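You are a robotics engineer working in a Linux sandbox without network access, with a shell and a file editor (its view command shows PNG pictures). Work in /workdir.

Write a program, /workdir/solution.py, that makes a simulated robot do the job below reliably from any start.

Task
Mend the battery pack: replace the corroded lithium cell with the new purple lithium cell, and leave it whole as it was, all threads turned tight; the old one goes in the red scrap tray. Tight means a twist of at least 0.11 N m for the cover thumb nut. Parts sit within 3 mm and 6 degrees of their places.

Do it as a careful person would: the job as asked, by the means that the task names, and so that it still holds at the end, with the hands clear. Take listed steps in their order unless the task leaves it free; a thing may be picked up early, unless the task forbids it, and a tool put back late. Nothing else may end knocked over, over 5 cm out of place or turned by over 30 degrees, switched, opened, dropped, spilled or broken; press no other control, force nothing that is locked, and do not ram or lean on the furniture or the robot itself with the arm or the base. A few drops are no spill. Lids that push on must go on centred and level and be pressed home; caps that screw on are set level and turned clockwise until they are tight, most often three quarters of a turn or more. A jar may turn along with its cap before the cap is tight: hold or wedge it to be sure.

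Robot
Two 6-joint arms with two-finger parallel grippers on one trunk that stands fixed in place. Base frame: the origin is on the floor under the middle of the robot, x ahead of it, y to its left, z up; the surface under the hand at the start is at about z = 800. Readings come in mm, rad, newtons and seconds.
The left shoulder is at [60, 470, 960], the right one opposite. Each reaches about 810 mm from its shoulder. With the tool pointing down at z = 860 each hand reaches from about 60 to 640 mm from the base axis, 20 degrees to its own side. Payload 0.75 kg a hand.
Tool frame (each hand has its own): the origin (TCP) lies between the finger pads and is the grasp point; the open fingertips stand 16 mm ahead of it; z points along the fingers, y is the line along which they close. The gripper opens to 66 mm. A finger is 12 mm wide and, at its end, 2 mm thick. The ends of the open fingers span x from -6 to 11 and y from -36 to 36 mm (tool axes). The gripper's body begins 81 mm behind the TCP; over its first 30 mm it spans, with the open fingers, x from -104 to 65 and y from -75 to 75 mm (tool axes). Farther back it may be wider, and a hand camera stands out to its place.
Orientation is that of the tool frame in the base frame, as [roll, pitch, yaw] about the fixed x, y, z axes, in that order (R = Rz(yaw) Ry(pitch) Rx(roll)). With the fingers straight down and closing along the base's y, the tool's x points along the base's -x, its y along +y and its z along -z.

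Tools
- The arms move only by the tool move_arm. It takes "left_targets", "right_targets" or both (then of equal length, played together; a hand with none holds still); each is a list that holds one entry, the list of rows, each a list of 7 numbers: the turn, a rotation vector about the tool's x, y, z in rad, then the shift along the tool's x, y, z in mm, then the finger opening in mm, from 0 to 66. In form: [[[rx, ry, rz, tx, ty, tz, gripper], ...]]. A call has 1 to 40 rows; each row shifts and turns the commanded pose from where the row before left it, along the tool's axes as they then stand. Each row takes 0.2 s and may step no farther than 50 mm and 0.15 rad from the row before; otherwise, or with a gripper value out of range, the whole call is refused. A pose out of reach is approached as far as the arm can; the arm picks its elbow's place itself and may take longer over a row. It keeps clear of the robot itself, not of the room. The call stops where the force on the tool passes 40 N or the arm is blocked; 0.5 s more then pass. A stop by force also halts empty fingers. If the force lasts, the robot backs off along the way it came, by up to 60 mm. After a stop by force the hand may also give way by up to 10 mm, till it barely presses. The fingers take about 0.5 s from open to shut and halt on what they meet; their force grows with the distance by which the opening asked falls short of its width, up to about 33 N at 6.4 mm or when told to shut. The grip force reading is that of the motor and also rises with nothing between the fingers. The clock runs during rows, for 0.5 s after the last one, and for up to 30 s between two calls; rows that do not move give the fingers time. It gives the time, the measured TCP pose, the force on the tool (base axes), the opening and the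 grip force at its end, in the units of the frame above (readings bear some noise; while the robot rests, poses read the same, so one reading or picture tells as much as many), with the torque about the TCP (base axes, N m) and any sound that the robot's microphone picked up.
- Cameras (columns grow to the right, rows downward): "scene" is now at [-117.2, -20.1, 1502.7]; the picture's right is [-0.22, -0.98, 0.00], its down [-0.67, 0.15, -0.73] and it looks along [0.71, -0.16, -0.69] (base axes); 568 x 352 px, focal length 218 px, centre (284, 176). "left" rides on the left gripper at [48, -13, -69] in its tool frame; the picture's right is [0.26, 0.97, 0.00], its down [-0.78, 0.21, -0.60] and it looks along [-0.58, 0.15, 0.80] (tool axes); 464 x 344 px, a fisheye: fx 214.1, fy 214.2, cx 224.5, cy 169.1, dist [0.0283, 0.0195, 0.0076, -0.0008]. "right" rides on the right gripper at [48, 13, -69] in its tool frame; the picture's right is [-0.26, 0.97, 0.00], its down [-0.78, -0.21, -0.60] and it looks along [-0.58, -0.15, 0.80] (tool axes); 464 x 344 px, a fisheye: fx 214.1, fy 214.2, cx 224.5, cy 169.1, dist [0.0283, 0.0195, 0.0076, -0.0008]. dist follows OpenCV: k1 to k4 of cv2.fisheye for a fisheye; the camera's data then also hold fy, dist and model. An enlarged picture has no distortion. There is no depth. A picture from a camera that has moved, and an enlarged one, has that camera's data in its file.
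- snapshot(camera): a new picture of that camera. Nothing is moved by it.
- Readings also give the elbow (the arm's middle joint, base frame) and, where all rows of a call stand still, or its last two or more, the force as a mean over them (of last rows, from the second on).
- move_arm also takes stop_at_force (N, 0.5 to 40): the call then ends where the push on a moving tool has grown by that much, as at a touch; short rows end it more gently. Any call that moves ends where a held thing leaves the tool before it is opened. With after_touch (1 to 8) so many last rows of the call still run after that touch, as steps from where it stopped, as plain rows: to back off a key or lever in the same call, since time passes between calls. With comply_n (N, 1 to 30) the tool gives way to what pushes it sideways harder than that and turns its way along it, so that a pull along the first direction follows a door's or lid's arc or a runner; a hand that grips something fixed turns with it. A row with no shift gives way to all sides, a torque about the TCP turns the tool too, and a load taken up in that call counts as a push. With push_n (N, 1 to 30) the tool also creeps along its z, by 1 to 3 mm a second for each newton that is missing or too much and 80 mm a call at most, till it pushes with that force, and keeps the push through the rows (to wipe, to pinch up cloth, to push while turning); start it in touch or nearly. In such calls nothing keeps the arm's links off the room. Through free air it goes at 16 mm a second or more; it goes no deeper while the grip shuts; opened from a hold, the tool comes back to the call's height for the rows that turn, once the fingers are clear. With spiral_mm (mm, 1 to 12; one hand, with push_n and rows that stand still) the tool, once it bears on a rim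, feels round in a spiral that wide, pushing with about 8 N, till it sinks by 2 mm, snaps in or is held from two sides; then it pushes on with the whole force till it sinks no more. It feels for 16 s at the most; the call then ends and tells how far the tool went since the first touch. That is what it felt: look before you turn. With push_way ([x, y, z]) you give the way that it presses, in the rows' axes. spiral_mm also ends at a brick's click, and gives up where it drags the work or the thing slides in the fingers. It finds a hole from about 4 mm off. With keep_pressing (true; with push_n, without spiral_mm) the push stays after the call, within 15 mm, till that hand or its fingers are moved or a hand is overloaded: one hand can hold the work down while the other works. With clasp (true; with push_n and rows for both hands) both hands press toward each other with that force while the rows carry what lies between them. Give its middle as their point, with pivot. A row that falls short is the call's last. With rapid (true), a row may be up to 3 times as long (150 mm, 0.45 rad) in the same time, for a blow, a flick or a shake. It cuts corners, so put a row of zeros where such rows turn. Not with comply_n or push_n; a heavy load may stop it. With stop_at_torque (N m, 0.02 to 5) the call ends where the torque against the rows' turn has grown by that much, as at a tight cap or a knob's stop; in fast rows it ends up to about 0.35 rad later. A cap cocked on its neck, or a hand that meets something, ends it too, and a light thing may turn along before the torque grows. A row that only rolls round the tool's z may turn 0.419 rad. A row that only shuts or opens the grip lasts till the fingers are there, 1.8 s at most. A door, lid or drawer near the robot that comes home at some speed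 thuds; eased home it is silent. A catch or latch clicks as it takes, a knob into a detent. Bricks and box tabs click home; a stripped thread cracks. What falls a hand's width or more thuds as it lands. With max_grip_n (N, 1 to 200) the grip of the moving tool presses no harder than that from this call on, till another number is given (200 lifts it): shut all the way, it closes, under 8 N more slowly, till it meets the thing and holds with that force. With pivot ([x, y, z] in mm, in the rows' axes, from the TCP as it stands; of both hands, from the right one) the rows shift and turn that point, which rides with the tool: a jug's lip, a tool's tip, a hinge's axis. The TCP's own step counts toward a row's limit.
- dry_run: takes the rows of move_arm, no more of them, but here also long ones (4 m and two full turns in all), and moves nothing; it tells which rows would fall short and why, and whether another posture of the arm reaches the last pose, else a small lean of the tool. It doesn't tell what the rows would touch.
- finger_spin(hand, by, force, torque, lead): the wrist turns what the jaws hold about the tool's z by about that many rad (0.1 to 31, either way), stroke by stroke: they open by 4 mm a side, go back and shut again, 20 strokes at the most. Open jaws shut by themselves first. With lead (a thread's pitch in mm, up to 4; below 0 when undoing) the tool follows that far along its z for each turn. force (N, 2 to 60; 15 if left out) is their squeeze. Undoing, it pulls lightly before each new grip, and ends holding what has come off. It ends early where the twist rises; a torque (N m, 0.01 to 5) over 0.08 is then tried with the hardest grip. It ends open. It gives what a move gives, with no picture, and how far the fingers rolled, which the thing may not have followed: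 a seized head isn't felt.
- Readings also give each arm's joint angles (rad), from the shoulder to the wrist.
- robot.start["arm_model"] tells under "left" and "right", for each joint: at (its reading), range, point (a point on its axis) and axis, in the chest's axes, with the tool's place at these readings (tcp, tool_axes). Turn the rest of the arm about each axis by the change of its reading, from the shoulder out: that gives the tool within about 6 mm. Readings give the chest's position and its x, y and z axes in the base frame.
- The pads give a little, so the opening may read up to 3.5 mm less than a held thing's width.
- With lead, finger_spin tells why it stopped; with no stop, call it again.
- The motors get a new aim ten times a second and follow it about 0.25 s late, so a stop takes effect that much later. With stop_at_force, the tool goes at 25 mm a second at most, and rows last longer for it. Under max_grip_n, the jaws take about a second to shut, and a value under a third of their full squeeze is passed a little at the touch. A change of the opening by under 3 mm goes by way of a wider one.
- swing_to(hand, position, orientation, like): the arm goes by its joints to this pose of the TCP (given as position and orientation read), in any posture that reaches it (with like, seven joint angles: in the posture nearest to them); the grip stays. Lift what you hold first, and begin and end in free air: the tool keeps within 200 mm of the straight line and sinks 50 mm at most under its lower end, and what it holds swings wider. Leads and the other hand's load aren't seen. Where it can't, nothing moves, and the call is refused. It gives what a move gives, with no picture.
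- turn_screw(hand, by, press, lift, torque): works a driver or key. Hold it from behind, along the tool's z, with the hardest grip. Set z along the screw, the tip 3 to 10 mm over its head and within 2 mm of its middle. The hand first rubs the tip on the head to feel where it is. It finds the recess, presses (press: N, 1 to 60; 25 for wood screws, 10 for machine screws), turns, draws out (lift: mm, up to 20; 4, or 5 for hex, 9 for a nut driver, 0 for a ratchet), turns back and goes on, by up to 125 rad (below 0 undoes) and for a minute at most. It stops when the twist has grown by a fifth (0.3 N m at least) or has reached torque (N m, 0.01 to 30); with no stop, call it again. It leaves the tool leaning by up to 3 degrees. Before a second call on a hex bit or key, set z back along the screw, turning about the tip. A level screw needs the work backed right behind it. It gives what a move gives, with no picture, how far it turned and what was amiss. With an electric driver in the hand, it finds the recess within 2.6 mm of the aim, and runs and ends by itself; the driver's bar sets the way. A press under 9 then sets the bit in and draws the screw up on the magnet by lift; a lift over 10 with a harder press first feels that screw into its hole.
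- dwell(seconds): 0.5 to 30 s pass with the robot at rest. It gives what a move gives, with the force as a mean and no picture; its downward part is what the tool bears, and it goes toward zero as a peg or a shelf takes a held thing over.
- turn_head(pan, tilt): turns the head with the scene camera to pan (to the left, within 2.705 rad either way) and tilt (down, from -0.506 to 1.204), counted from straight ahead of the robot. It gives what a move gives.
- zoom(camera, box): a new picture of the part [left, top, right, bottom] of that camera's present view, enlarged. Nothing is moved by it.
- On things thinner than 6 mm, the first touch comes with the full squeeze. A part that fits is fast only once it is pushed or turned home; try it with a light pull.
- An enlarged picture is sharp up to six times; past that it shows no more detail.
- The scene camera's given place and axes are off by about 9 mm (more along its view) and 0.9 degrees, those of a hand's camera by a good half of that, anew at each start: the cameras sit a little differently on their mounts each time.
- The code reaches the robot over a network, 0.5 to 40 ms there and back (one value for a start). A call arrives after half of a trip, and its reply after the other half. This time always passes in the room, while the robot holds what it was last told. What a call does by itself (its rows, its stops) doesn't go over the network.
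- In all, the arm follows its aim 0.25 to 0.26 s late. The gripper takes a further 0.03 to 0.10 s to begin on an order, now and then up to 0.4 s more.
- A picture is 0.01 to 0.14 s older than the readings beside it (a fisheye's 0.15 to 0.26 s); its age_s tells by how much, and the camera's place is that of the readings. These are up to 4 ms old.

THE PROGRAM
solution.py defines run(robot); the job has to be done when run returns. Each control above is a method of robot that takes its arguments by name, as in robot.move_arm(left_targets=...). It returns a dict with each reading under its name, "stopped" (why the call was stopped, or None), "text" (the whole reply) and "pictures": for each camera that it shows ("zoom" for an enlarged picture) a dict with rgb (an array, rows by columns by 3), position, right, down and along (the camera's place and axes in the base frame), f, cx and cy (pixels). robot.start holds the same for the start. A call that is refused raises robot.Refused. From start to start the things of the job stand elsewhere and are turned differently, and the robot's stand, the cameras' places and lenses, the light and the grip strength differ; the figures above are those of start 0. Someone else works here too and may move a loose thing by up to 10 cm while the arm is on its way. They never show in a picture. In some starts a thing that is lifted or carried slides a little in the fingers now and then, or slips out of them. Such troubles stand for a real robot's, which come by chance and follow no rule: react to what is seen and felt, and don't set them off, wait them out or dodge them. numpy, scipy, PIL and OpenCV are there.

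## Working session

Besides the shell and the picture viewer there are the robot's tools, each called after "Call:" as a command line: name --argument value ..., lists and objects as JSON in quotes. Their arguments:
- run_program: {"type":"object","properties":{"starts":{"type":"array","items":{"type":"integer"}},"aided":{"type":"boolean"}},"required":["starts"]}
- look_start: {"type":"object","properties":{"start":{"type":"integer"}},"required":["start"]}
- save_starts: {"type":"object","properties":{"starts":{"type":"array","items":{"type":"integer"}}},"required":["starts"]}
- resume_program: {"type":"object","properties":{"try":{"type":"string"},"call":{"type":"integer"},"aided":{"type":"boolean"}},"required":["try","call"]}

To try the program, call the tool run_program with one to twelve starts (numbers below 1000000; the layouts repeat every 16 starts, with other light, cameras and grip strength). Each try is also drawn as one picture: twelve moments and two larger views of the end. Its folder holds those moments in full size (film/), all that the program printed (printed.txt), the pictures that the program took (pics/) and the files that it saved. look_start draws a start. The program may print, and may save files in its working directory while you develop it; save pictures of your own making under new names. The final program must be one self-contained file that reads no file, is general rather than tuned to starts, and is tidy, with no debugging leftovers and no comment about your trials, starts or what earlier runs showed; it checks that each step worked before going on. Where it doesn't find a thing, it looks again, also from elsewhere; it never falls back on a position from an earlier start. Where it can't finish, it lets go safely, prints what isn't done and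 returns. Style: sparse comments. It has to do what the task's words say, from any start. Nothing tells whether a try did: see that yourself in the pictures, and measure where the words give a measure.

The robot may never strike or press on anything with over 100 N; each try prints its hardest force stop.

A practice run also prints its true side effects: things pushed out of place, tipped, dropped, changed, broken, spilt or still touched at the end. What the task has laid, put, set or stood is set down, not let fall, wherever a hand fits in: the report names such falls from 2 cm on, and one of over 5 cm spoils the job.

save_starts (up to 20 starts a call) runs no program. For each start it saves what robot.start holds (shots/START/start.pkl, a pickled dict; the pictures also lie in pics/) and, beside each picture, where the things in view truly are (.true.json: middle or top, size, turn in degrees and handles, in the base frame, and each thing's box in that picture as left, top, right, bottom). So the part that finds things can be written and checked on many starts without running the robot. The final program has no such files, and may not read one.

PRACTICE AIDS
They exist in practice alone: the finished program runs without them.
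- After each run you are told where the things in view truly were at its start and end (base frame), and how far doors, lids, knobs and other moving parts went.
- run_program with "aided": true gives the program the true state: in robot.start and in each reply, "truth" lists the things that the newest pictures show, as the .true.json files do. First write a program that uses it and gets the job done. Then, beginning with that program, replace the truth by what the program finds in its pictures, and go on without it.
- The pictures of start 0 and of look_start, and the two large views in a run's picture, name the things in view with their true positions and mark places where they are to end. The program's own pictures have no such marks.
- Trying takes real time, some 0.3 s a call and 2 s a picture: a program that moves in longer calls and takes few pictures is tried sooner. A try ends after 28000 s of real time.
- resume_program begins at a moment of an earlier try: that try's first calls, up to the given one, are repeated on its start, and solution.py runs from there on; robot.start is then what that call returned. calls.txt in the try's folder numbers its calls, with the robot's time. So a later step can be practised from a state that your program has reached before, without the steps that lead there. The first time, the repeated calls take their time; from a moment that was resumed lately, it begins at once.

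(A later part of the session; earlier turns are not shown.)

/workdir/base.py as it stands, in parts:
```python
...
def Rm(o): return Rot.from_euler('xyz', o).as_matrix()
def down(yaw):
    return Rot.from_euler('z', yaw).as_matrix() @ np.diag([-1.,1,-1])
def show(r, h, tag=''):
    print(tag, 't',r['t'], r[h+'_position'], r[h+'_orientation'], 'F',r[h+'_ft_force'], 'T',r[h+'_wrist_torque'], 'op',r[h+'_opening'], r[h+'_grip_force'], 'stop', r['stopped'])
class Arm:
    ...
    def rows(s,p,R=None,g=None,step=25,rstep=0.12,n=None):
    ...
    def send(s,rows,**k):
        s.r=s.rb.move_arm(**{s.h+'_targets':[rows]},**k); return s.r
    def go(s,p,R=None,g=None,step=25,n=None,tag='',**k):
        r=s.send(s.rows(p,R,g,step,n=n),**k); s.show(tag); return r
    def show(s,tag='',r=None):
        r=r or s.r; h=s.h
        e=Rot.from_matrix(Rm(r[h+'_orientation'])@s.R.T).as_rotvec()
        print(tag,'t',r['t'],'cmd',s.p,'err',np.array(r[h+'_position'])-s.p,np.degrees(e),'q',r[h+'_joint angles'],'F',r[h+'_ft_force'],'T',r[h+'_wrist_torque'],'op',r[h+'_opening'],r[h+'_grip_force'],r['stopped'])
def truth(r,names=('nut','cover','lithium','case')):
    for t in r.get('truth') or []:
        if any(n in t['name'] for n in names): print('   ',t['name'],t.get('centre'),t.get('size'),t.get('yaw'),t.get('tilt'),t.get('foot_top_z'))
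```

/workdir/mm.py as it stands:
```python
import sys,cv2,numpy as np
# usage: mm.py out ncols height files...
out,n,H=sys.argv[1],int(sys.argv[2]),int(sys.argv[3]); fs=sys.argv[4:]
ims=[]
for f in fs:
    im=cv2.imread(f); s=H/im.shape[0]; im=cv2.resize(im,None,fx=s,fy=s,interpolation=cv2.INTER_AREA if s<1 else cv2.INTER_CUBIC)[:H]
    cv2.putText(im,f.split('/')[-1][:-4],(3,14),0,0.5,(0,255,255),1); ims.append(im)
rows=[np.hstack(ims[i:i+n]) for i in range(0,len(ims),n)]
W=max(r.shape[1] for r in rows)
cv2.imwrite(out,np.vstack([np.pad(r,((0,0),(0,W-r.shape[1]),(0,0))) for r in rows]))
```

```bash
cd /workdir/runs/003_start0; head -42 printed.txt | cut -c1-200; cd pics;  python3 /workdir/mm.py /workdir/pics/a.png 4 350 $(ls *zoom.png)
```

```text
 t 2.1 cmd [353. 125. 960.] err [1.1 0.  6. ] [-0.21 -0.4   0.09] q [0.866, 0.344, 0.0, 1.417, -0.002, 1.374, 0.867] F [0.5, -0.9, 1.9] T [0.17, 0.06, -0.01] op 65.9 0.1 None
dwell t 4.7 cmd [353. 125. 960.] err [0.9 0.  5. ] [-0.21 -0.4   0.09] q [0.866, 0.346, 0.0, 1.419, -0.002, 1.372, 0.867] F [0.4, -0.2, 2.5] T [0.17, 0.07, 0.0] op 65.9 0.0 None
dwell t 7.2 cmd [353. 125. 960.] err [0.8 0.1 4.5] [-0.21 -0.29  0.15] q [0.866, 0.346, 0.0, 1.419, -0.002, 1.372, 0.867] F [1.0, -0.6, 2.7] T [0.1, 0.06, -0.03] op 65.9 0.1 None
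dwell t 9.7 cmd [353. 125. 960.] err [0.6 0.3 3.7] [-0.09 -0.29  0.15] q [0.866, 0.346, 0.0, 1.421, -0.002, 1.372, 0.867] F [0.2, 0.1, 2.3] T [0.11, 0.02, -0.03] op 65.9 0.1 None
dwell t 12.2 cmd [353. 125. 960.] err [0.5 0.3 3.3] [-0.09 -0.23  0.15] q [0.866, 0.347, 0.0, 1.421, -0.002, 1.37, 0.867] F [-0.7, 0.1, 2.3] T [0.1, 0.05, 0.03] op 65.9 0.0 None
dwell t 22.7 cmd [353. 125. 960.] err [0.3 0.1 2.4] [-0.03 -0.11  0.09] q [0.866, 0.349, 0.0, 1.422, -0.002, 1.37, 0.867] F [-0.3, 2.4, 1.0] T [0.08, 0.05, -0.02] op 65.9 0.1 None
ax0 t 23.4 cmd [355. 125. 960.] err [-1.9  0.3  1.5] [0.09 0.   0.09] q [0.866, 0.351, 0.0, 1.422, -0.002, 1.37, 0.867] F [-5.1, 6.3, -1.5] T [-0.08, -0.11, 0.0] op 65.9 0.1 None
ax0 t 24.2 cmd [357. 125. 960.] err [-2.3  0.1  1.2] [ 0.09 -0.   -0.02] q [0.864, 0.354, 0.0, 1.417, -0.002, 1.372, 0.864] F [-5.3, 5.6, -1.8] T [-0.09, -0.15, -0.02] op 65.9 0.1 None
ax0 t 24.9 cmd [359. 125. 960.] err [-1.9  0.1  0.5] [ 0.09 -0.   -0.02] q [0.86, 0.361, 0.0, 1.408, 0.0, 1.374, 0.86] F [-5.9, 6.0, -2.2] T [-0.08, -0.1, 0.01] op 65.9 0.0 None
ax0 t 25.6 cmd [361. 125. 960.] err [-2.   0.3  1.2] [ 0.09 -0.   -0.02] q [0.857, 0.363, 0.0, 1.403, 0.0, 1.377, 0.857] F [-4.8, 6.4, -1.7] T [-0.08, -0.08, 0.0] op 65.9 0.0 None
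ax0 t 26.3 cmd [363. 125. 960.] err [-1.5  0.1  1.1] [ 0.09 -0.   -0.02] q [0.853, 0.37, 0.0, 1.395, 0.0, 1.379, 0.853] F [-4.6, 6.4, -2.8] T [-0.07, -0.15, 0.03] op 65.9 0.0 None
ax0 t 27.0 cmd [361. 125. 960.] err [0.6 0.  1.1] [ 0.09 -0.   -0.02] q [0.853, 0.37, 0.0, 1.395, 0.0, 1.379, 0.853] F [-0.6, 1.5, -0.2] T [0.02, -0.03, -0.01] op 65.9 0.1 None
ax0 t 27.7 cmd [359. 125. 960.] err [2.4 0.  0.9] [0.09 0.   0.09] q [0.853, 0.37, 0.0, 1.395, 0.0, 1.381, 0.855] F [3.5, -3.4, 1.6] T [0.11, 0.04, -0.03] op 65.9 0.1 None
ax0 t 28.5 cmd [357. 125. 960.] err [ 2.   0.2 -1.8] [0.38 0.23 0.09] q [0.857, 0.37, 0.0, 1.403, 0.0, 1.375, 0.859] F [4.6, -5.3, 1.6] T [0.12, 0.1, -0.05] op 65.9 0.0 None
ax0 t 29.2 cmd [355. 125. 960.] err [ 1.9 -0.3 -2.8] [0.49 0.29 0.09] q [0.862, 0.37, 0.0, 1.407, 0.0, 1.375, 0.862] F [4.7, -5.1, 1.1] T [0.13, 0.09, -0.02] op 65.9 0.1 None
ax0 t 29.9 cmd [353. 125. 960.] err [ 1.7 -0.1 -5.1] [0.72 0.52 0.09] q [0.864, 0.37, 0.0, 1.415, 0.0, 1.374, 0.866] F [6.6, -7.0, 1.1] T [0.12, 0.1, 0.01] op 65.9 0.1 None
ax1 t 30.6 cmd [353. 127. 960.] err [ 1.2 -1.3 -6.7] [0.78 0.57 0.09] q [0.864, 0.368, 0.0, 1.422, 0.0, 1.37, 0.866] F [4.7, -8.1, 0.5] T [0.14, 0.11, 0.03] op 65.9 0.0 None
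ax1 t 31.3 cmd [353. 129. 960.] err [ 0.2 -2.6 -6.8] [0.78 0.57 0.03] q [0.864, 0.365, 0.0, 1.429, 0.0, 1.367, 0.864] F [6.4, -7.7, 0.6] T [0.11, 0.1, 0.02] op 65.9 0.0 None
ax1 t 32.0 cmd [353. 131. 960.] err [ 0.  -2.3 -7.1] [0.78 0.57 0.03] q [0.862, 0.358, 0.0, 1.44, 0.0, 1.361, 0.862] F [5.4, -8.9, 0.4] T [0.17, 0.12, -0.01] op 65.9 0.0 None
ax1 t 32.8 cmd [353. 133. 960.] err [-0.3 -2.3 -6.1] [0.78 0.57 0.03] q [0.859, 0.353, 0.0, 1.445, 0.0, 1.361, 0.859] F [7.5, -6.7, 0.7] T [0.14, 0.1, 0.01] op 65.9 0.1 None
ax1 t 33.5 cmd [353. 135. 960.] err [-0.2 -2.3 -6.4] [0.78 0.57 0.03] q [0.857, 0.347, 0.0, 1.454, 0.0, 1.358, 0.857] F [5.1, -7.4, -0.5] T [0.15, 0.08, -0.01] op 65.9 0.0 None
ax1 t 34.2 cmd [353. 133. 960.] err [-0.3 -0.2 -6.4] [0.78 0.57 0.03] q [0.857, 0.347, 0.0, 1.454, 0.0, 1.358, 0.855] F [3.2, -4.5, -0.4] T [0.07, 0.05, -0.02] op 65.9 0.0 None
ax1 t 34.9 cmd [353. 131. 960.] err [-0.2  1.8 -6.2] [0.78 0.57 0.03] q [0.855, 0.347, 0.0, 1.454, 0.0, 1.358, 0.855] F [-1.7, 1.9, -2.6] T [-0.08, -0.11, -0.01] op 65.9 0.1 None
ax1 t 35.6 cmd [353. 129. 960.] err [ 0.3  2.3 -4.5] [0.61 0.4  0.09] q [0.857, 0.347, 0.0, 1.447, 0.0, 1.36, 0.859] F [-2.9, 3.6, -2.2] T [-0.11, -0.12, -0.02] op 65.9 0.1 None
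ax1 t 36.3 cmd [353. 127. 960.] err [ 0.6  1.6 -1.4] [0.32 0.11 0.09] q [0.86, 0.347, 0.0, 1.436, 0.0, 1.363, 0.862] F [-4.2, 5.0, -1.6] T [-0.13, -0.14, -0.01] op 65.9 0.1 None
ax1 t 37.0 cmd [353. 125. 960.] err [0.1 1.9 0.1] [0.09 0.   0.09] q [0.864, 0.347, 0.0, 1.431, 0.0, 1.365, 0.864] F [-5.2, 6.8, -1.6] T [-0.14, -0.17, -0.03] op 65.9 0.1 None
ax2 t 37.8 cmd [353. 125. 962.] err [ 0.   2.2 -1.2] [0.21 0.11 0.09] q [0.864, 0.347, 0.0, 1.429, 0.0, 1.368, 0.864] F [-4.7, 5.5, -1.9] T [-0.09, -0.13, 0.0] op 65.9 0.1 None
ax2 t 38.5 cmd [353. 125. 964.] err [-0.2  1.6 -1.2] [0.32 0.11 0.09] q [0.866, 0.347, 0.0, 1.422, 0.0, 1.377, 0.866] F [-3.4, 6.0, -2.7] T [-0.11, -0.11, -0.02] op 65.9 0.0 None
ax2 t 39.2 cmd [353. 125. 966.] err [-0.1  1.5 -1.1] [0.32 0.23 0.09] q [0.866, 0.347, 0.0, 1.415, 0.0, 1.384, 0.866] F [-4.6, 5.4, -2.3] T [-0.14, -0.09, 0.01] op 65.9 0.1 None
ax2 t 39.9 cmd [353. 125. 968.] err [ 0.2  0.8 -0.8] [0.21 0.11 0.09] q [0.866, 0.347, 0.0, 1.408, 0.0, 1.391, 0.866] F [-4.5, 6.3, -2.5] T [-0.1, -0.15, -0.01] op 65.9 0.1 None
ax2 t 40.6 cmd [353. 125. 970.] err [ 0.3  1.  -2.3] [0.32 0.23 0.09] q [0.866, 0.347, 0.0, 1.405, 0.0, 1.395, 0.866] F [-4.2, 5.8, -2.6] T [-0.1, -0.07, -0.02] op 65.9 0.1 None
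ax2 t 41.3 cmd [353. 125. 968.] err [ 0.3  1.  -0.1] [0.32 0.23 0.09] q [0.866, 0.347, 0.0, 1.405, 0.0, 1.396, 0.866] F [-1.8, 2.3, 0.0] T [0.1, 0.08, 0.0] op 65.9 0.1 None
ax2 t 42.0 cmd [353. 125. 966.] err [0.9 0.2 1.8] [0.09 0.   0.09] q [0.866, 0.347, 0.0, 1.405, 0.0, 1.391, 0.866] F [-0.3, 0.6, 1.0] T [0.15, 0.11, -0.03] op 65.9 0.0 None
ax2 t 42.8 cmd [353. 125. 964.] err [ 1.3 -0.4  3.5] [-0.09 -0.23  0.09] q [0.866, 0.347, 0.0, 1.405, 0.0, 1.384, 0.866] F [1.0, -1.6, 2.9] T [0.17, 0.1, 0.05] op 65.9 0.1 None
ax2 t 43.5 cmd [353. 125. 962.] err [ 1.3 -0.5  4.3] [-0.21 -0.23  0.09] q [0.866, 0.347, 0.0, 1.41, 0.0, 1.381, 0.866] F [1.3, -2.0, 3.3] T [0.15, 0.1, 0.0] op 65.9 0.0 None
ax2 t 44.2 cmd [353. 125. 960.] err [ 1.8 -1.2  5.5] [-0.32 -0.29  0.09] q [0.866, 0.349, 0.0, 1.41, 0.0, 1.375, 0.866] F [0.4, -0.1, 2.6] T [0.13, 0.08, 0.01] op 65.9 0.1 None
every row is in reach
 t 45.1 cmd [353. 125. 920.] err [ 1.6 -0.6  6.1] [-0.38 -0.4   0.09] q [0.866, 0.379, 0.0, 1.499, 0.0, 1.253, 0.867] F [0.7, -0.6, 2.7] T [0.16, 0.05, -0.06] op 40.1 0.0 None
 t 46.2 cmd [353. 125. 908.] err [ 2.3 -1.   6.1] [-0.38 -0.52  0.09] q [0.866, 0.393, 0.0, 1.518, 0.0, 1.218, 0.867] F [0.5, -1.4, 2.6] T [0.14, 0.09, -0.06] op 40.1 0.1 None
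dwell t 48.8 cmd [353. 125. 908.] err [ 1.9 -0.8  5.4] [-0.38 -0.4   0.09] q [0.866, 0.394, 0.0, 1.52, 0.0, 1.218, 0.867] F [0.1, 0.1, 2.1] T [0.13, 0.06, -0.04] op 40.1 0.0 None
t: 103.2
left_position: [356.4, 122.3, 915.5]
```

View /workdir/pics/a.png

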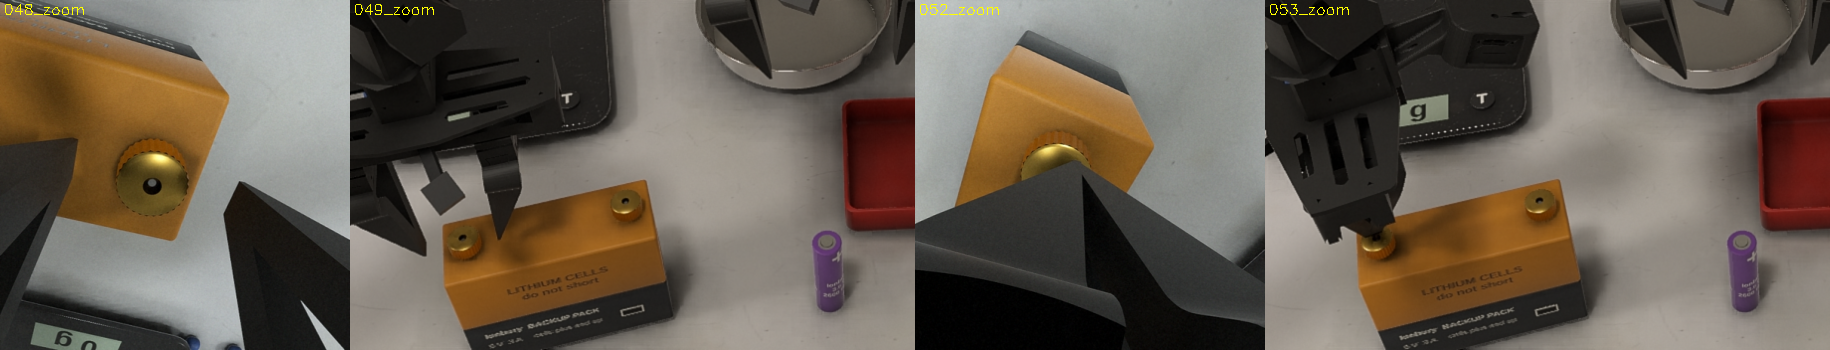

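```bash
cd /workdir; cat >> base.py <<'E'
JI=[0,1,3,4,5,6]
class Kin:
    def __init__(s,start,h):
        m=start['arm_model'][h]; s.at=np.array(m['at'])[JI]; s.lim=np.array(m['range'])[JI]
        c=np.array(start['chest position']); s.pt=np.array(m['point'])[JI]+c; s.ax=np.array(m['axis'])[JI]
        s.ax/=np.linalg.norm(s.ax,axis=1)[:,None]
        s.p0=np.array(m['tcp'])+c; s.R0=Rot.from_matrix(np.array(m['tool_axes']).T).as_matrix()
    def fk(s,q):
        R=np.eye(3); t=np.zeros(3); A=[];P=[]
        for i in range(6):
            A.append(R@s.ax[i]); P.append(R@s.pt[i]+t)
            Ri=Rot.from_rotvec(s.ax[i]*(q[i]-s.at[i])).as_matrix()
            t=t+R@(s.pt[i]-Ri@s.pt[i]); R=R@Ri
        p=R@s.p0+t; A=np.array(A)
        return p,R@s.R0,np.vstack([np.cross(A,p-np.array(P)).T,A.T])
def meas(a):
    return np.array(a.r[a.h+'_position']),Rm(a.r[a.h+'_orientation']),np.array(a.r[a.h+'_joint angles'])[JI]
def jerr(a,p,R):
    pm,Rq,q=meas(a); J=a.k.fk(q)[2]
    return np.linalg.solve(J,np.r_[p-pm,Rot.from_matrix(R@Rq.T).as_rotvec()]),J
E
cat base.py - > solution.py <<'E'
def run(robot):
    a=Arm(robot,'left'); a.k=Kin(robot.start,'left')
    def e(tag):
        d,J=jerr(a,a.p,a.R); pm,Rq,q=meas(a); print('   ',tag,'jerr mrad',d*1000,'fk diff',a.k.fk(q)[0]-pm)
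    for P in ([353,125,960],[330,20,930],[250,250,900]):
        a.go(P,down(0)); e('')
        p0,R0=a.p.copy(),a.R.copy()
        J=a.k.fk(meas(a)[2])[2]
        for s in (1,-1,1,-1):
            d=J@(np.array([1,-1,1,1,1,1])*0.03*s)
            a.go(p0+d[:3],Rot.from_rotvec(d[3:]).as_matrix()@R0,n=3); e(s)
            a.r=robot.dwell(seconds=0.5); e('dw')
        a.go(p0,R0); e('')
    print('swing')
    r=robot.swing_to(hand='left',position=[300,200,900],orientation=[3.14159,0,3.14159]); a.r=r; a.p=np.array([300,200,900.]); a.R=down(0); a.show('swing'); e('')
    a.go([300,200,920]); e(''); a.go([300,200,900]); e('')
    a.go([300,200,840],g=0); e('')
    a.go([300,200,790],step=5,stop_at_force=6); print(a.r['text'])
    a.r=robot.dwell(seconds=1); a.show('dwell')
    a.p,a.R,_=meas(a)
    a.go(a.p+[0,0,0]); e('')
    a.go(a.p+[0,0,30]); e('')
    a.go(a.p+[0,0,30]); e('')
    a.go(a.p+[0,0,-30]); e('')
E
```

```text
(no output)
```

Call:
run_program --starts '[0]'

```text
start 0: the program ran to its end; ended at 43 s after 40 calls; force stops 0; side effects: none; picture: runs/004_start0/film.png
truly, at the start (base frame, mm): battery case middle [356.0, 79.0, 849.0], turned -86.0 degrees; purple lithium cell middle [330.0, -83.0, 832.0], turned 130.0 degrees; orange battery cover middle [356.0, 79.0, 865.0], turned -86.0 degrees; cover thumb nut middle [353.0, 125.0, 894.0], turned -86.0 degrees; cover thumb nut middle [360.0, 32.0, 894.0], turned -86.0 degrees; red scrap tray top [421.0, -153.0, 804.0], turned -9.0 degrees; red scrap tray middle [421.0, -153.0, 812.0], turned -9.0 degrees; steel parts dish middle [570.0, -100.0, 821.0], turned -90.0 degrees; parts scale tare button middle [524.0, 75.0, 819.0], slid to -0.0 (shut 0.0, open 2.0);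 purple spare board middle [495.0, 295.0, 804.0], turned -113.0 degrees; parts scale middle [610.0, 130.0, 809.0], turned -90.0 degrees; pliers middle [581.0, 229.0, 807.0], turned 2.0 degrees; silver rechargeable cell middle [540.0, 330.0, 807.0], turned 169.0 degrees; blue rechargeable cell middle [570.0, 330.0, 807.0], turned 174.0 degrees
truly, at the end (base frame, mm): battery case middle [356.0, 79.0, 849.0], turned -86.0 degrees; purple lithium cell middle [330.0, -83.0, 832.0], turned 130.0 degrees; orange battery cover middle [356.0, 79.0, 865.0], turned -86.0 degrees; cover thumb nut middle [353.0, 125.0, 894.0], turned -86.0 degrees; cover thumb nut middle [360.0, 32.0, 894.0], turned -86.0 degrees; red scrap tray top [421.0, -153.0, 804.0], turned -9.0 degrees; purple spare board middle [495.0, 295.0, 804.0], turned -113.0 degrees; red scrap tray middle [421.0, -153.0, 812.0], turned -9.0 degrees; parts scale tare button middle [524.0, 75.0, 819.0], slid to -0.0 (shut 0.0, open 2.0); pliers middle [581.0, 229.0, 807.0], turned 2.0 degrees; silver rechargeable cell middle [540.0, 330.0, 807.0], turned 169.0 degrees; blue rechargeable cell middle [570.0, 330.0, 807.0], turned 174.0 degrees; steel parts dish middle [570.0, -100.0, 821.0], turned -90.0 degrees; parts scale middle [610.0, 130.0, 809.0], turned -90.0 degrees; green rechargeable cell middle [600.0, 330.0, 807.0], turned 180.0 degrees; flux pen middle [604.0, 387.0, 807.0], turned -97.0 degrees
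truly, parts that move: parts scale tare button slides from 0 (shut) to 2 (open) mm: -0 at the start, -0 to -0 on the way, -0 at the end
-0.03]
 t 38.2 cmd [300. 200. 790.] err [-0.5  0.7 25. ] [ 0.21  0.11 -0.21] q [0.845, 0.314, 0.0, 2.042, 0.0, 0.791, 0.84] F [-2.1, 3.4, 0.3] T [-0.12, -0.12, 0.0] op 0.0 26.3 stopped in row 7 (left hand): the force on the tool changed by as much as was asked; the commanded pose now lies on the row's line, as far along as the tool got
t: 38.2
left_position: [299.5, 200.7, 815.0]
left_orientation: [3.138, -0.002, 3.138]
left_ft_force: [-2.1, 3.4, 0.3]
left_wrist_torque: [-0.12, -0.12, 0.0]
left_opening: 0.0
left_grip_force: 26.3
left_joint angles: [0.845, 0.314, 0.0, 2.042, 0.0, 0.791, 0.84]
left_elbow: [159.0, 358.2, 1227.1]
right_position: [341.2, -91.3, 1028.5]
right_orientation: [-3.126, -0.007, -3.138]
right_ft_force: [-2.3, -2.7, -2.2]
right_wrist_torque: [0.11, -0.09, 0.0]
right_opening: 65.9
right_grip_force: 0.1
right_joint angles: [0.934, 0.415, 0.0, 1.096, -0.003, 1.648, 0.93]
right_elbow: [164.0, -329.1, 1210.0]
left joints allow a turn about the tool's z of: [3.84, -2.094]
chest position: [0.2, -0.0, 959.9]
chest axes: [[1.0, 0.0, 0.0], [0.0, 1.0, 0.0], [0.0, 0.0, 1.0]]
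head pan, tilt: [-0.22, 0.756]
stopped in row 7 (left hand): the force on the tool changed by as much as was asked; the commanded pose now lies on the row's line, as far along as the tool got
dwell t 39.8 cmd [300. 200. 790.] err [-0.4  0.6 25.1] [ 0.21  0.11 -0.21] q [0.845, 0.314, 0.0, 2.042, 0.0, 0.791, 0.84] F [-1.8, 2.1, -1.1] T [-0.11, -0.13, -0.01] op 0.0 26.3 None
 t 40.5 cmd [299.6 200.6 815.1] err [0. 0. 0.] [0. 0. 0.] q [0.845, 0.314, 0.0, 2.042, 0.0, 0.791, 0.84] F [-1.5, 1.3, 0.5] T [-0.11, -0.11, 0.0] op 0.0 26.1 None
     jerr mrad [-0. -0.  0.  0.  0. -0.] fk diff [-0.17 -0.26 -0.11]
 t 41.4 cmd [299.6 200.6 845.1] err [-2.7  2.7 -7.7] [ 0.81  0.68 -0.12] q [0.845, 0.264, 0.0, 2.026, 0.0, 0.876, 0.84] F [0.4, -0.2, -4.1] T [-0.14, -0.03, 0.0] op 0.0 25.7 None
     jerr mrad [ -0.88 -17.02  -7.24   0.56   5.83   0.86] fk diff [ 0.01 -0.12 -0.77]
 t 42.3 cmd [299.6 200.6 875.1] err [-2.8  2.4 -8.1] [ 0.69  0.68 -0.12] q [0.845, 0.201, 0.0, 1.995, 0.0, 0.969, 0.838] F [-0.2, 0.7, -4.2] T [-0.13, -0.06, 0.05] op 0.0 25.0 None
     jerr mrad [ -0.9  -15.33 -10.84  -1.1    9.22   1.84] fk diff [ 0.26  0.01 -0.31]
 t 43.2 cmd [299.6 200.6 845.1] err [ 1.9 -2.6  3.6] [-0.53 -0.4  -0.  ] q [0.845, 0.241, 0.0, 2.011, 0.0, 0.885, 0.84] F [-0.3, -1.3, 1.5] T [0.07, 0.17, 0.03] op 0.0 25.6 None
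     jerr mrad [-0.34  5.24  7.24 -1.16 -0.97  0.4 ] fk diff [-0.08  0.09 -0.36]
```

```bash
cd /workdir; cat $(ls -d runs/* | tail -1)/printed.txt | grep -v -E "^right_|chest|head" | sed -e 's/op 65.9.*//' | cut -c1-200
```

```text
 t 2.1 cmd [353. 125. 960.] err [1.1 0.  6. ] [-0.21 -0.4   0.09] q [0.866, 0.344, 0.0, 1.417, -0.002, 1.374, 0.867] F [0.5, -0.9, 1.9] T [0.17, 0.06, -0.01] 
     jerr mrad [ 0.52  6.46 10.42  3.07 -9.61 -1.62] fk diff [-0.02 -0.01 -0.21]
 t 3.3 cmd [329.19 122.94 964.66] err [ 3.11 -1.24 -5.96] [ 0.39 -0.11 -0.14] q [0.895, 0.339, 0.0, 1.449, 0.026, 1.388, 0.892] F [5.8, -6.5, -0.3] T [-0.07, -0.16, -0.01] 
    1 jerr mrad [  1.05 -17.04   5.75   5.99   7.08   2.44] fk diff [0.4  0.16 0.11]
    dw jerr mrad [  1.51 -16.67   5.46   4.43   5.73   3.2 ] fk diff [ 0.54  0.17 -0.27]
 t 5.4 cmd [376.81 127.06 955.34] err [-2.61  1.34  0.56] [0.11 0.4  0.24] q [0.838, 0.377, 0.0, 1.401, -0.026, 1.34, 0.841] F [-5.3, 5.0, -1.3] T [0.09, 0.16, 0.04] 
    -1 jerr mrad [-0.61  5.59 -6.67 -3.93 -5.12 -3.81] fk diff [ 0.23 -0.08 -0.33]
    dw jerr mrad [-1.35  4.72 -5.71 -1.61 -3.22 -5.08] fk diff [-0.13  0.17 -0.22]
 t 7.5 cmd [329.19 122.94 964.66] err [ 3.41 -1.84 -6.66] [ 0.39  0.12 -0.26] q [0.895, 0.344, 0.0, 1.445, 0.03, 1.389, 0.89] F [5.0, -6.6, -0.3] T [-0.07, -0.18, -0.04] 
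    1 jerr mrad [  2.09 -21.54  10.25   2.94   4.49   6.1 ] fk diff [ 0.03 -0.4  -0.23]
    dw jerr mrad [  1.89 -20.27   8.56   2.7    3.56   3.97] fk diff [ 0.2  -0.39 -0.01]
 t 9.7 cmd [376.81 127.06 955.34] err [-2.91  0.64  0.46] [ 0.17  0.57 -0.05] q [0.838, 0.379, 0.0, 1.398, -0.023, 1.344, 0.836] F [-5.7, 5.7, -0.2] T [0.05, 0.15, 0.04] 
    -1 jerr mrad [-1.4   2.63 -2.33 -5.62 -9.15  0.79] fk diff [ 0.09  0.25 -0.29]
    dw jerr mrad [-0.75  1.71 -0.9  -4.87 -8.97  1.28] fk diff [-0.02 -0.01 -0.16]
 t 11.4 cmd [353. 125. 960.] err [ 2.2 -2.5 -6.7] [ 0.49  0.17 -0.38] q [0.867, 0.374, 0.0, 1.415, -0.003, 1.363, 0.862] F [6.1, -6.7, 0.6] T [-0.06, -0.17, -0.01] 
     jerr mrad [ -1.34 -22.13  11.66   3.43   2.     4.52] fk diff [ 0.43  0.27 -0.57]
 t 12.9 cmd [330.  20. 930.] err [1.  2.1 1. ] [ 0.32 -0.11  0.09] q [1.028, 0.637, 0.0, 1.049, -0.003, 1.459, 1.03] F [-5.1, 10.4, -1.7] T [-0.25, -0.09, 0.01] 
     jerr mrad [ 1.95  2.78 -1.55  4.63 -4.99 -0.16] fk diff [ 0.17 -0.24  0.43]
 t 13.8 cmd [305.17  19.22 936.79] err [25.63  2.28 -5.79] [-0.25 -2.23  0.51] q [1.028, 0.641, 0.0, 1.045, -0.002, 1.463, 1.04] F [2.7, -1.6, 1.2] T [-0.26, -0.08, -0.02] 
    1 jerr mrad [ 32.26 -31.05  35.36  31.36  19.62  19.67] fk diff [ 0.22  0.23 -0.47]
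    dw jerr mrad [ 31.93 -30.67  34.36  31.37  20.23  18.34] fk diff [ 0.42  0.23 -0.37]
 t 15.6 cmd [354.83  20.78 923.21] err [-23.93   0.92   7.79] [0.9  2.46 0.59] q [1.028, 0.641, 0.0, 1.045, -0.002, 1.463, 1.033] F [-4.4, 8.8, -1.7] T [-0.04, 0.07, 0.06] 
    -1 jerr mrad [-27.2   29.92 -26.71 -29.07 -38.91 -34.01] fk diff [ 0.12  0.03 -0.47]
    dw jerr mrad [-26.95  30.05 -26.94 -29.57 -37.97 -32.68] fk diff [ 0.02  0.13 -0.47]
 t 17.3 cmd [305.17  19.22 936.79] err [25.13  2.48 -5.79] [-0.2  -2.17  0.4 ] q [1.028, 0.641, 0.0, 1.044, 0.002, 1.464, 1.037] F [-2.2, 4.8, -1.7] T [-0.2, -0.14, 0.0] 
    1 jerr mrad [ 31.78 -30.32  34.15  30.99  18.68  21.36] fk diff [ 0.05 -0.41 -0.17]
    dw jerr mrad [ 32.11 -30.75  34.93  29.3   17.31  21.88] fk diff [ 0.05 -0.06 -0.17]
 t 19.1 cmd [354.83  20.78 923.21] err [-24.63   0.92   7.79] [0.95 2.63 0.81] q [1.028, 0.641, 0.0, 1.044, 0.002, 1.466, 1.037] F [-4.2, 7.5, -1.6] T [-0.09, 0.08, 0.04] 
    -1 jerr mrad [-27.5   29.47 -26.07 -31.31 -41.31 -38.24] fk diff [-0.05 -0.06 -0.17]
    dw jerr mrad [-28.01  30.16 -26.94 -29.53 -40.13 -36.97] fk diff [-0.15 -0.06 -0.27]
 t 20.8 cmd [330.  20. 930.] err [0.4 1.6 1. ] [0.38 0.17 0.49] q [1.028, 0.641, 0.0, 1.044, 0.0, 1.466, 1.035] F [1.2, 1.2, -0.6] T [-0.15, 0.07, 0.0] 
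     jerr mrad [  1.95  -0.7    4.55   0.75 -11.04  -6.72] fk diff [ 0.09  0.24 -0.17]
 t 23.3 cmd [250. 250. 900.] err [-3.2 -2.8  2.4] [0.32 0.23 0.02] q [0.873, -0.068, 0.0, 2.206, 0.0, 1.011, 0.871] F [3.6, -3.6, -0.7] T [0.14, 0.04, -0.03] 
     jerr mrad [-14.91   0.19   9.23   0.49 -16.27 -15.57] fk diff [ 0.12  0.06 -0.09]
 t 24.4 cmd [229.73 252.7  901.21] err [-1.73 -2.4   2.59] [ 0.08 -0.2   0.07] q [0.901, -0.101, 0.0, 2.238, 0.026, 1.033, 0.904] F [3.8, -4.2, -2.3] T [-0.09, -0.16, 0.01] 
    1 jerr mrad [-12.6    3.24   6.69   3.85  -8.6  -16.15] fk diff [0.41 0.05 0.01]
    dw jerr mrad [-13.22   4.06   5.79   3.81  -8.5  -16.75] fk diff [ 0.26  0.07 -0.24]
 t 26.6 cmd [270.27 247.3  898.79] err [-8.27  0.8   3.91] [0.3  0.77 0.15] q [0.843, -0.054, 0.0, 2.189, -0.019, 0.99, 0.838] F [-3.1, 3.0, -1.0] T [0.07, 0.14, 0.06] 
    -1 jerr mrad [-14.58  18.32  -5.76  -7.89 -25.59 -12.51] fk diff [ 0.23 -0.15 -0.16]
    dw jerr mrad [-14.24  17.01  -3.82  -7.87 -26.21 -12.18] fk diff [ 0.31 -0.39  0.26]
 t 28.7 cmd [229.73 252.7  901.21] err [-1.93 -2.4   2.29] [ 0.2  -0.02 -0.05] q [0.901, -0.098, 0.0, 2.238, 0.03, 1.035, 0.901] F [4.1, -4.9, -1.2] T [-0.08, -0.16, -0.04] 
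    1 jerr mrad [-12.35   0.88   8.06   2.56 -11.03 -13.23] fk diff [-0.28  0.06 -0.49]
    dw jerr mrad [-12.66   3.25   5.81   2.55 -11.14 -13.53] fk diff [ 0.03 -0.2  -0.56]
 t 30.8 cmd [270.27 247.3  898.79] err [-8.37  1.2   2.31] [0.18 0.72 0.03] q [0.845, -0.054, 0.0, 2.196, -0.021, 0.981, 0.84] F [-2.5, 3.7, 0.4] T [0.05, 0.13, 0.06] 
    -1 jerr mrad [-13.59  17.7  -11.31  -8.64 -17.22  -9.11] fk diff [-0.36 -0.2  -0.32]
    dw jerr mrad [-13.31  16.65  -6.99  -8.42 -17.67  -8.91] fk diff [ 0.45 -0.33 -0.18]
 t 32.6 cmd [250. 250. 900.] err [-2.6 -2.8  1.7] [0.09 0.23 0.03] q [0.871, -0.066, 0.0, 2.208, 0.002, 1.004, 0.869] F [3.5, -4.3, -1.4] T [-0.1, -0.16, -0.02] 
     jerr mrad [-11.59  -0.41   7.2   -2.46 -10.56 -10.87] fk diff [ 0.07 -0.21 -0.48]
swing
swing t 33.6 cmd [300. 200. 900.] err [-4.3  2.8 -5.1] [ 0.49  0.63 -0.09] q [0.846, 0.143, 0.0, 1.967, 0.002, 1.047, 0.843] F [-4.5, 4.0, -1.3] T [-0.13, -0.06, 0.02] 
     jerr mrad [ -2.4   -2.5  -16.49  -2.94   5.26   0.76] fk diff [ 0.32  0.33 -0.32]
 t 34.4 cmd [300. 200. 920.] err [ -4.7   3.3 -12.9] [ 1.41  1.43 -0.11] q [0.846, 0.133, 0.0, 1.934, 0.002, 1.11, 0.843] F [-0.9, -0.6, -4.5] T [-0.15, -0.04, 0.05] 
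     jerr mrad [ -2.39 -24.83 -15.7   -2.69   5.54   0.8 ] fk diff [ 0.38  0.19 -0.21]
 t 35.2 cmd [300. 200. 900.] err [-1.8  0.3 -0.9] [ 0.21  0.29 -0.09] q [0.846, 0.141, 0.0, 1.953, 0.002, 1.054, 0.843] F [-0.3, -0.5, 3.5] T [0.11, 0.13, 0.02] 
     jerr mrad [-2.44 -0.88 -2.27 -1.56 -2.86 -0.06] fk diff [ 0.24  0.09 -0.2 ]
 t 36.3 cmd [300. 200. 840.] err [-0.7  0.8 -1. ] [ 0.21  0.11 -0.21] q [0.845, 0.258, 0.0, 2.025, -0.002, 0.864, 0.841] F [0.7, -1.6, 3.0] T [0.11, 0.04, -0.03] op 0.0 25.6 None
     jerr mrad [-0.49 -1.55 -1.96  1.2  -0.5   2.33] fk diff [ 0.18 -0.06 -0.03]
 t 38.2 cmd [300. 200. 790.] err [-0.5  0.7 25. ] [ 0.21  0.11 -0.21] q [0.845, 0.314, 0.0, 2.042, 0.0, 0.791, 0.84] F [-2.1, 3.4, 0.3] T [-0.12, -0.12, 0.0] op 0.0 26.3 stopped in row 7 (left hand): 
t: 38.2
left_position: [299.5, 200.7, 815.0]
left_orientation: [3.138, -0.002, 3.138]
left_ft_force: [-2.1, 3.4, 0.3]
left_wrist_torque: [-0.12, -0.12, 0.0]
left_opening: 0.0
left_grip_force: 26.3
left_joint angles: [0.845, 0.314, 0.0, 2.042, 0.0, 0.791, 0.84]
left_elbow: [159.0, 358.2, 1227.1]
left joints allow a turn about the tool's z of: [3.84, -2.094]
stopped in row 7 (left hand): the force on the tool changed by as much as was asked; the commanded pose now lies on the row's line, as far along as the tool got
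dwell t 39.8 cmd [300. 200. 790.] err [-0.4  0.6 25.1] [ 0.21  0.11 -0.21] q [0.845, 0.314, 0.0, 2.042, 0.0, 0.791, 0.84] F [-1.8, 2.1, -1.1] T [-0.11, -0.13, -0.01] op 0.0 26.3 None
 t 40.5 cmd [299.6 200.6 815.1] err [0. 0. 0.] [0. 0. 0.] q [0.845, 0.314, 0.0, 2.042, 0.0, 0.791, 0.84] F [-1.5, 1.3, 0.5] T [-0.11, -0.11, 0.0] op 0.0 26.1 None
     jerr mrad [-0. -0.  0.  0.  0. -0.] fk diff [-0.17 -0.26 -0.11]
 t 41.4 cmd [299.6 200.6 845.1] err [-2.7  2.7 -7.7] [ 0.81  0.68 -0.12] q [0.845, 0.264, 0.0, 2.026, 0.0, 0.876, 0.84] F [0.4, -0.2, -4.1] T [-0.14, -0.03, 0.0] op 0.0 25.7 None
     jerr mrad [ -0.88 -17.02  -7.24   0.56   5.83   0.86] fk diff [ 0.01 -0.12 -0.77]
 t 42.3 cmd [299.6 200.6 875.1] err [-2.8  2.4 -8.1] [ 0.69  0.68 -0.12] q [0.845, 0.201, 0.0, 1.995, 0.0, 0.969, 0.838] F [-0.2, 0.7, -4.2] T [-0.13, -0.06, 0.05] op 0.0 25.0 None
     jerr mrad [ -0.9  -15.33 -10.84  -1.1    9.22   1.84] fk diff [ 0.26  0.01 -0.31]
 t 43.2 cmd [299.6 200.6 845.1] err [ 1.9 -2.6  3.6] [-0.53 -0.4  -0.  ] q [0.845, 0.241, 0.0, 2.011, 0.0, 0.885, 0.84] F [-0.3, -1.3, 1.5] T [0.07, 0.17, 0.03] op 0.0 25.6 None
     jerr mrad [-0.34  5.24  7.24 -1.16 -0.97  0.4 ] fk diff [-0.08  0.09 -0.36]
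```

```bash
cd /workdir; cat >> base.py <<'E'
def notes(r):
    return [l for l in r['text'].split('\n') if not l.startswith(('left_','right_','t:','chest','head')) and 'joints allow' not in l]
def settle(a,p,R,tol=0.35,n=10,verbose=False):
    p=np.array(p,float)
    if not hasattr(a,'U'):
        a.U=np.array([1.5,5,8,3,6,3])*1e-3; a.L=np.array([-1.5,-18,-8,-3,-6,-3])*1e-3
    for it in range(n):
        e,J=jerr(a,p,R); pm=meas(a)[0]
        tolj=np.array([0.6,0.8,0.8,1.5,1.5,4])*1e-3
        if verbose: print('      settle',it,pm-p,e*1000,a.U*1000,a.L*1000)
        if np.linalg.norm(pm-p)<tol*1.5 and np.abs(e).max()<0.006: break
        off=np.where(e>tolj,a.U,np.where(e<-tolj,a.L,(a.U+a.L)/2))
        d=J@off
        a.send(a.rows(p+d[:3],Rot.from_rotvec(d[3:]).as_matrix()@R))
        e2,_=jerr(a,p,R); mv=e-e2
        for j in range(6):
            if e[j]>tolj[j]: a.U[j]=off[j]+e2[j] if mv[j]>5e-4 else off[j]+max(e2[j],2e-3)
            elif e[j]<-tolj[j]: a.L[j]=off[j]+e2[j] if mv[j]<-5e-4 else off[j]+min(e2[j],-2e-3)
    e,J=jerr(a,p,R); d=J@((a.U+a.L)/2)
    a.send(a.rows(p+d[:3],Rot.from_rotvec(d[3:]).as_matrix()@R))
    print('   settled',it,meas(a)[0]-p,jerr(a,p,R)[0]*1000,notes(a.r))
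def roll(a,ang,g,dz=0,**k):
    n=int(np.ceil(abs(ang)/0.41)); rows=[[0,0,ang/n,0,0,dz/n,g]]*n
    a.p=a.p+a.R@[0,0,dz]; a.R=a.R@Rot.from_rotvec([0,0,ang]).as_matrix(); a.g=g
    return a.send(rows,**k)
def grip(a,g,**k):
    a.g=g; return a.send([[0,0,0,0,0,0,g]],**k)
def brief(a,tag=''):
    r=a.r;h=a.h
    print(tag,r['t'],r[h+'_position'],'q7',r[h+'_joint angles'][6],'F',r[h+'_ft_force'],'Tz',r[h+'_wrist_torque'][2],'op',r[h+'_opening'],r[h+'_grip_force'],notes(r))
E
cat base.py - > solution.py <<'E'
def run(robot):
    a=Arm(robot,'left'); a.k=Kin(robot.start,'left')
    b=Arm(robot,'right'); b.go([250,-350,1050])
    a.go([353,125,940],down(0),g=30)
    settle(a,[353,125,930],down(0),verbose=True)
    roll(a,3.7,30); brief(a)
    R=a.R.copy()
    settle(a,[353,125,930],down(-3.7),verbose=True)
    robot.zoom(camera='left', box=[190,90,330,230])
    settle(a,[353,125,908],down(-3.7),verbose=True)
    truth(robot.zoom(camera='left', box=[190,90,330,230]),['nut','case'])
    for i in range(8):
        grip(a,0); brief(a,'grip')
        roll(a,-5.6,0,dz=-0.6); brief(a,'turn'); truth(a.r,['nut','case'])
        if i in (0,7): robot.zoom(camera='left', box=[190,90,330,230])
        grip(a,28)
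        roll(a,5.6,28); brief(a,'back')
    robot.zoom(camera='left', box=[190,90,330,230])
E
```

```text
(no output)
```

Call:
run_program --starts '[0]' --aided true

```text
start 0: the program ran to its end; ended at 92 s after 69 calls; force stops 0; side effects: none; picture: runs/005_start0/film.png
truly, at the start (base frame, mm): battery case middle [356.0, 79.0, 849.0], turned -86.0 degrees; purple lithium cell middle [330.0, -83.0, 832.0], turned 130.0 degrees; orange battery cover middle [356.0, 79.0, 865.0], turned -86.0 degrees; cover thumb nut middle [353.0, 125.0, 894.0], turned -86.0 degrees; cover thumb nut middle [360.0, 32.0, 894.0], turned -86.0 degrees; red scrap tray top [421.0, -153.0, 804.0], turned -9.0 degrees; red scrap tray middle [421.0, -153.0, 812.0], turned -9.0 degrees; steel parts dish middle [570.0, -100.0, 821.0], turned -90.0 degrees; parts scale tare button middle [524.0, 75.0, 819.0], slid to -0.0 (shut 0.0, open 2.0); purple spare board middle [495.0, 295.0, 804.0], turned -113.0 degrees; parts scale middle [610.0, 130.0, 809.0], turned -90.0 degrees; pliers middle [581.0, 229.0, 807.0], turned 2.0 degrees; silver rechargeable cell middle [540.0, 330.0, 807.0], turned 169.0 degrees; blue rechargeable cell middle [570.0, 330.0, 807.0], turned 174.0 degrees
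truly, at the end (base frame, mm): battery case middle [366.0, 75.0, 849.0], turned -92.0 degrees; purple lithium cell middle [330.0, -83.0, 832.0], turned 130.0 degrees; orange battery cover middle [366.0, 75.0, 865.0], turned -92.0 degrees; cover thumb nut middle [368.0, 122.0, 899.0], turned -172.0 degrees; cover thumb nut middle [364.0, 28.0, 894.0], turned -92.0 degrees; red scrap tray top [421.0, -153.0, 804.0], turned -9.0 degrees; parts scale tare button middle [524.0, 75.0, 819.0], slid to -0.0 (shut 0.0, open 2.0); purple spare board middle [495.0, 295.0, 804.0], turned -113.0 degrees; pliers middle [581.0, 229.0, 807.0], turned 2.0 degrees; parts scale middle [610.0, 130.0, 809.0], turned -90.0 degrees; silver rechargeable cell middle [540.0, 330.0, 807.0], turned 169.0 degrees; red scrap tray middle [421.0, -153.0, 812.0], turned -9.0 degrees; blue rechargeable cell middle [570.0, 330.0, 807.0], turned 174.0 degrees; steel parts dish middle [570.0, -100.0, 821.0], turned -90.0 degrees; green rechargeable cell middle [600.0, 330.0, 807.0], turned 180.0 degrees; flux pen middle [604.0, 387.0, 807.0], turned -97.0 degrees
truly, parts that move: parts scale tare button slides from 0 (shut) to 2 (open) mm: -0 at the start, -0 to -0 on the way, -0 at the end
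humb nut [353.0, 129.0, 897.0] [18.0, 18.0, 11.0] 91.0 1 [891.0, 903.0]
    cover thumb nut [358.0, 35.0, 895.0] [18.0, 18.0, 11.0] -87.0 0 [889.0, 900.0]
back 63.2 [353.6, 124.9, 909.8] q7 -2.831 F [2.7, -2.6, 1.3] Tz 0.02 op 27.7 0.0 []
grip 64.1 [353.9, 125.2, 909.7] q7 -2.834 F [2.7, -2.3, -0.2] Tz -0.03 op 15.6 33.1 []
turn 67.5 [353.5, 124.8, 910.4] q7 2.754 F [0.1, -0.1, -0.1] Tz -0.02 op 15.8 33.3 []
    battery case [355.0, 83.0, 849.0] [122.0, 46.0, 98.0] -87.0 1 [800.0, 899.0]
    cover thumb nut [352.0, 129.0, 898.0] [18.0, 18.0, 11.0] 46.0 1 [892.0, 903.0]
    cover thumb nut [358.0, 36.0, 895.0] [18.0, 18.0, 11.0] -87.0 1 [889.0, 900.0]
back 71.7 [353.6, 124.5, 910.4] q7 -2.827 F [1.0, -1.0, -0.1] Tz 0.02 op 27.6 0.1 []
grip 72.6 [354.5, 125.4, 910.0] q7 -2.833 F [1.5, 0.2, -1.1] Tz 0.06 op 15.8 32.9 []
turn 75.9 [353.4, 125.3, 910.6] q7 2.756 F [-0.5, -0.6, -0.1] Tz 0.0 op 15.6 32.6 []
    battery case [362.0, 86.0, 849.0] [122.0, 46.0, 98.0] -76.0 1 [800.0, 899.0]
    cover thumb nut [352.0, 131.0, 899.0] [18.0, 18.0, 11.0] 1.0 1 [893.0, 904.0]
    cover thumb nut [375.0, 40.0, 895.0] [18.0, 18.0, 11.0] -76.0 1 [889.0, 901.0]
back 80.2 [352.9, 124.4, 910.9] q7 -2.827 F [-0.1, -0.1, -1.0] Tz -0.02 op 27.6 0.1 []
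grip 81.1 [354.5, 125.4, 911.1] q7 -2.834 F [-1.7, 1.9, 0.2] Tz 0.01 op 10.6 33.1 []
turn 84.4 [354.6, 124.4, 912.3] q7 2.756 F [1.1, 0.2, 2.9] Tz 0.03 op 10.6 33.4 []
    battery case [357.0, 88.0, 850.0] [122.0, 46.0, 98.0] -85.0 2 [800.0, 899.0]
    cover thumb nut [352.0, 136.0, 899.0] [18.0, 18.0, 11.0] -24.0 1 [894.0, 905.0]
    cover thumb nut [360.0, 42.0, 895.0] [18.0, 18.0, 11.0] -85.0 2 [889.0, 901.0]
back 88.4 [358.3, 129.2, 912.2] q7 -2.824 F [1.8, 0.2, 1.4] Tz 0.05 op 27.9 1.3 []
grip 89.3 [355.5, 126.8, 912.2] q7 -2.841 F [-1.4, 3.0, 1.4] Tz -0.06 op 12.3 33.5 []
turn 90.3 [353.6, 125.5, 912.1] q7 -2.505 F [-0.4, 1.9, 0.6] Tz 0.0 op 0.0 26.0 ['stopped in row 3 (left hand): the held thing left the tool; the commanded pose is now the measured one']
    battery case [368.0, 75.0, 850.0] [122.0, 46.0, 98.0] -92.0 2 [800.0, 900.0]
    cover thumb nut [371.0, 122.0, 899.0] [18.0, 18.0, 11.0] -177.0 2 [893.0, 905.0]
    cover thumb nut [368.0, 28.0, 895.0] [18.0, 18.0, 11.0] -92.0 2 [889.0, 901.0]
back 92.2 [352.3, 124.7, 912.0] q7 -3.058 F [-0.4, 0.9, -0.3] Tz 0.01 op 27.9 0.0 ['left hand out of reach, approached as far as the arm can: row 2 (row 2: joint 6 at its end (1 is at the shoulder); short by 1.0 mm and 0.244 rad)']
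```

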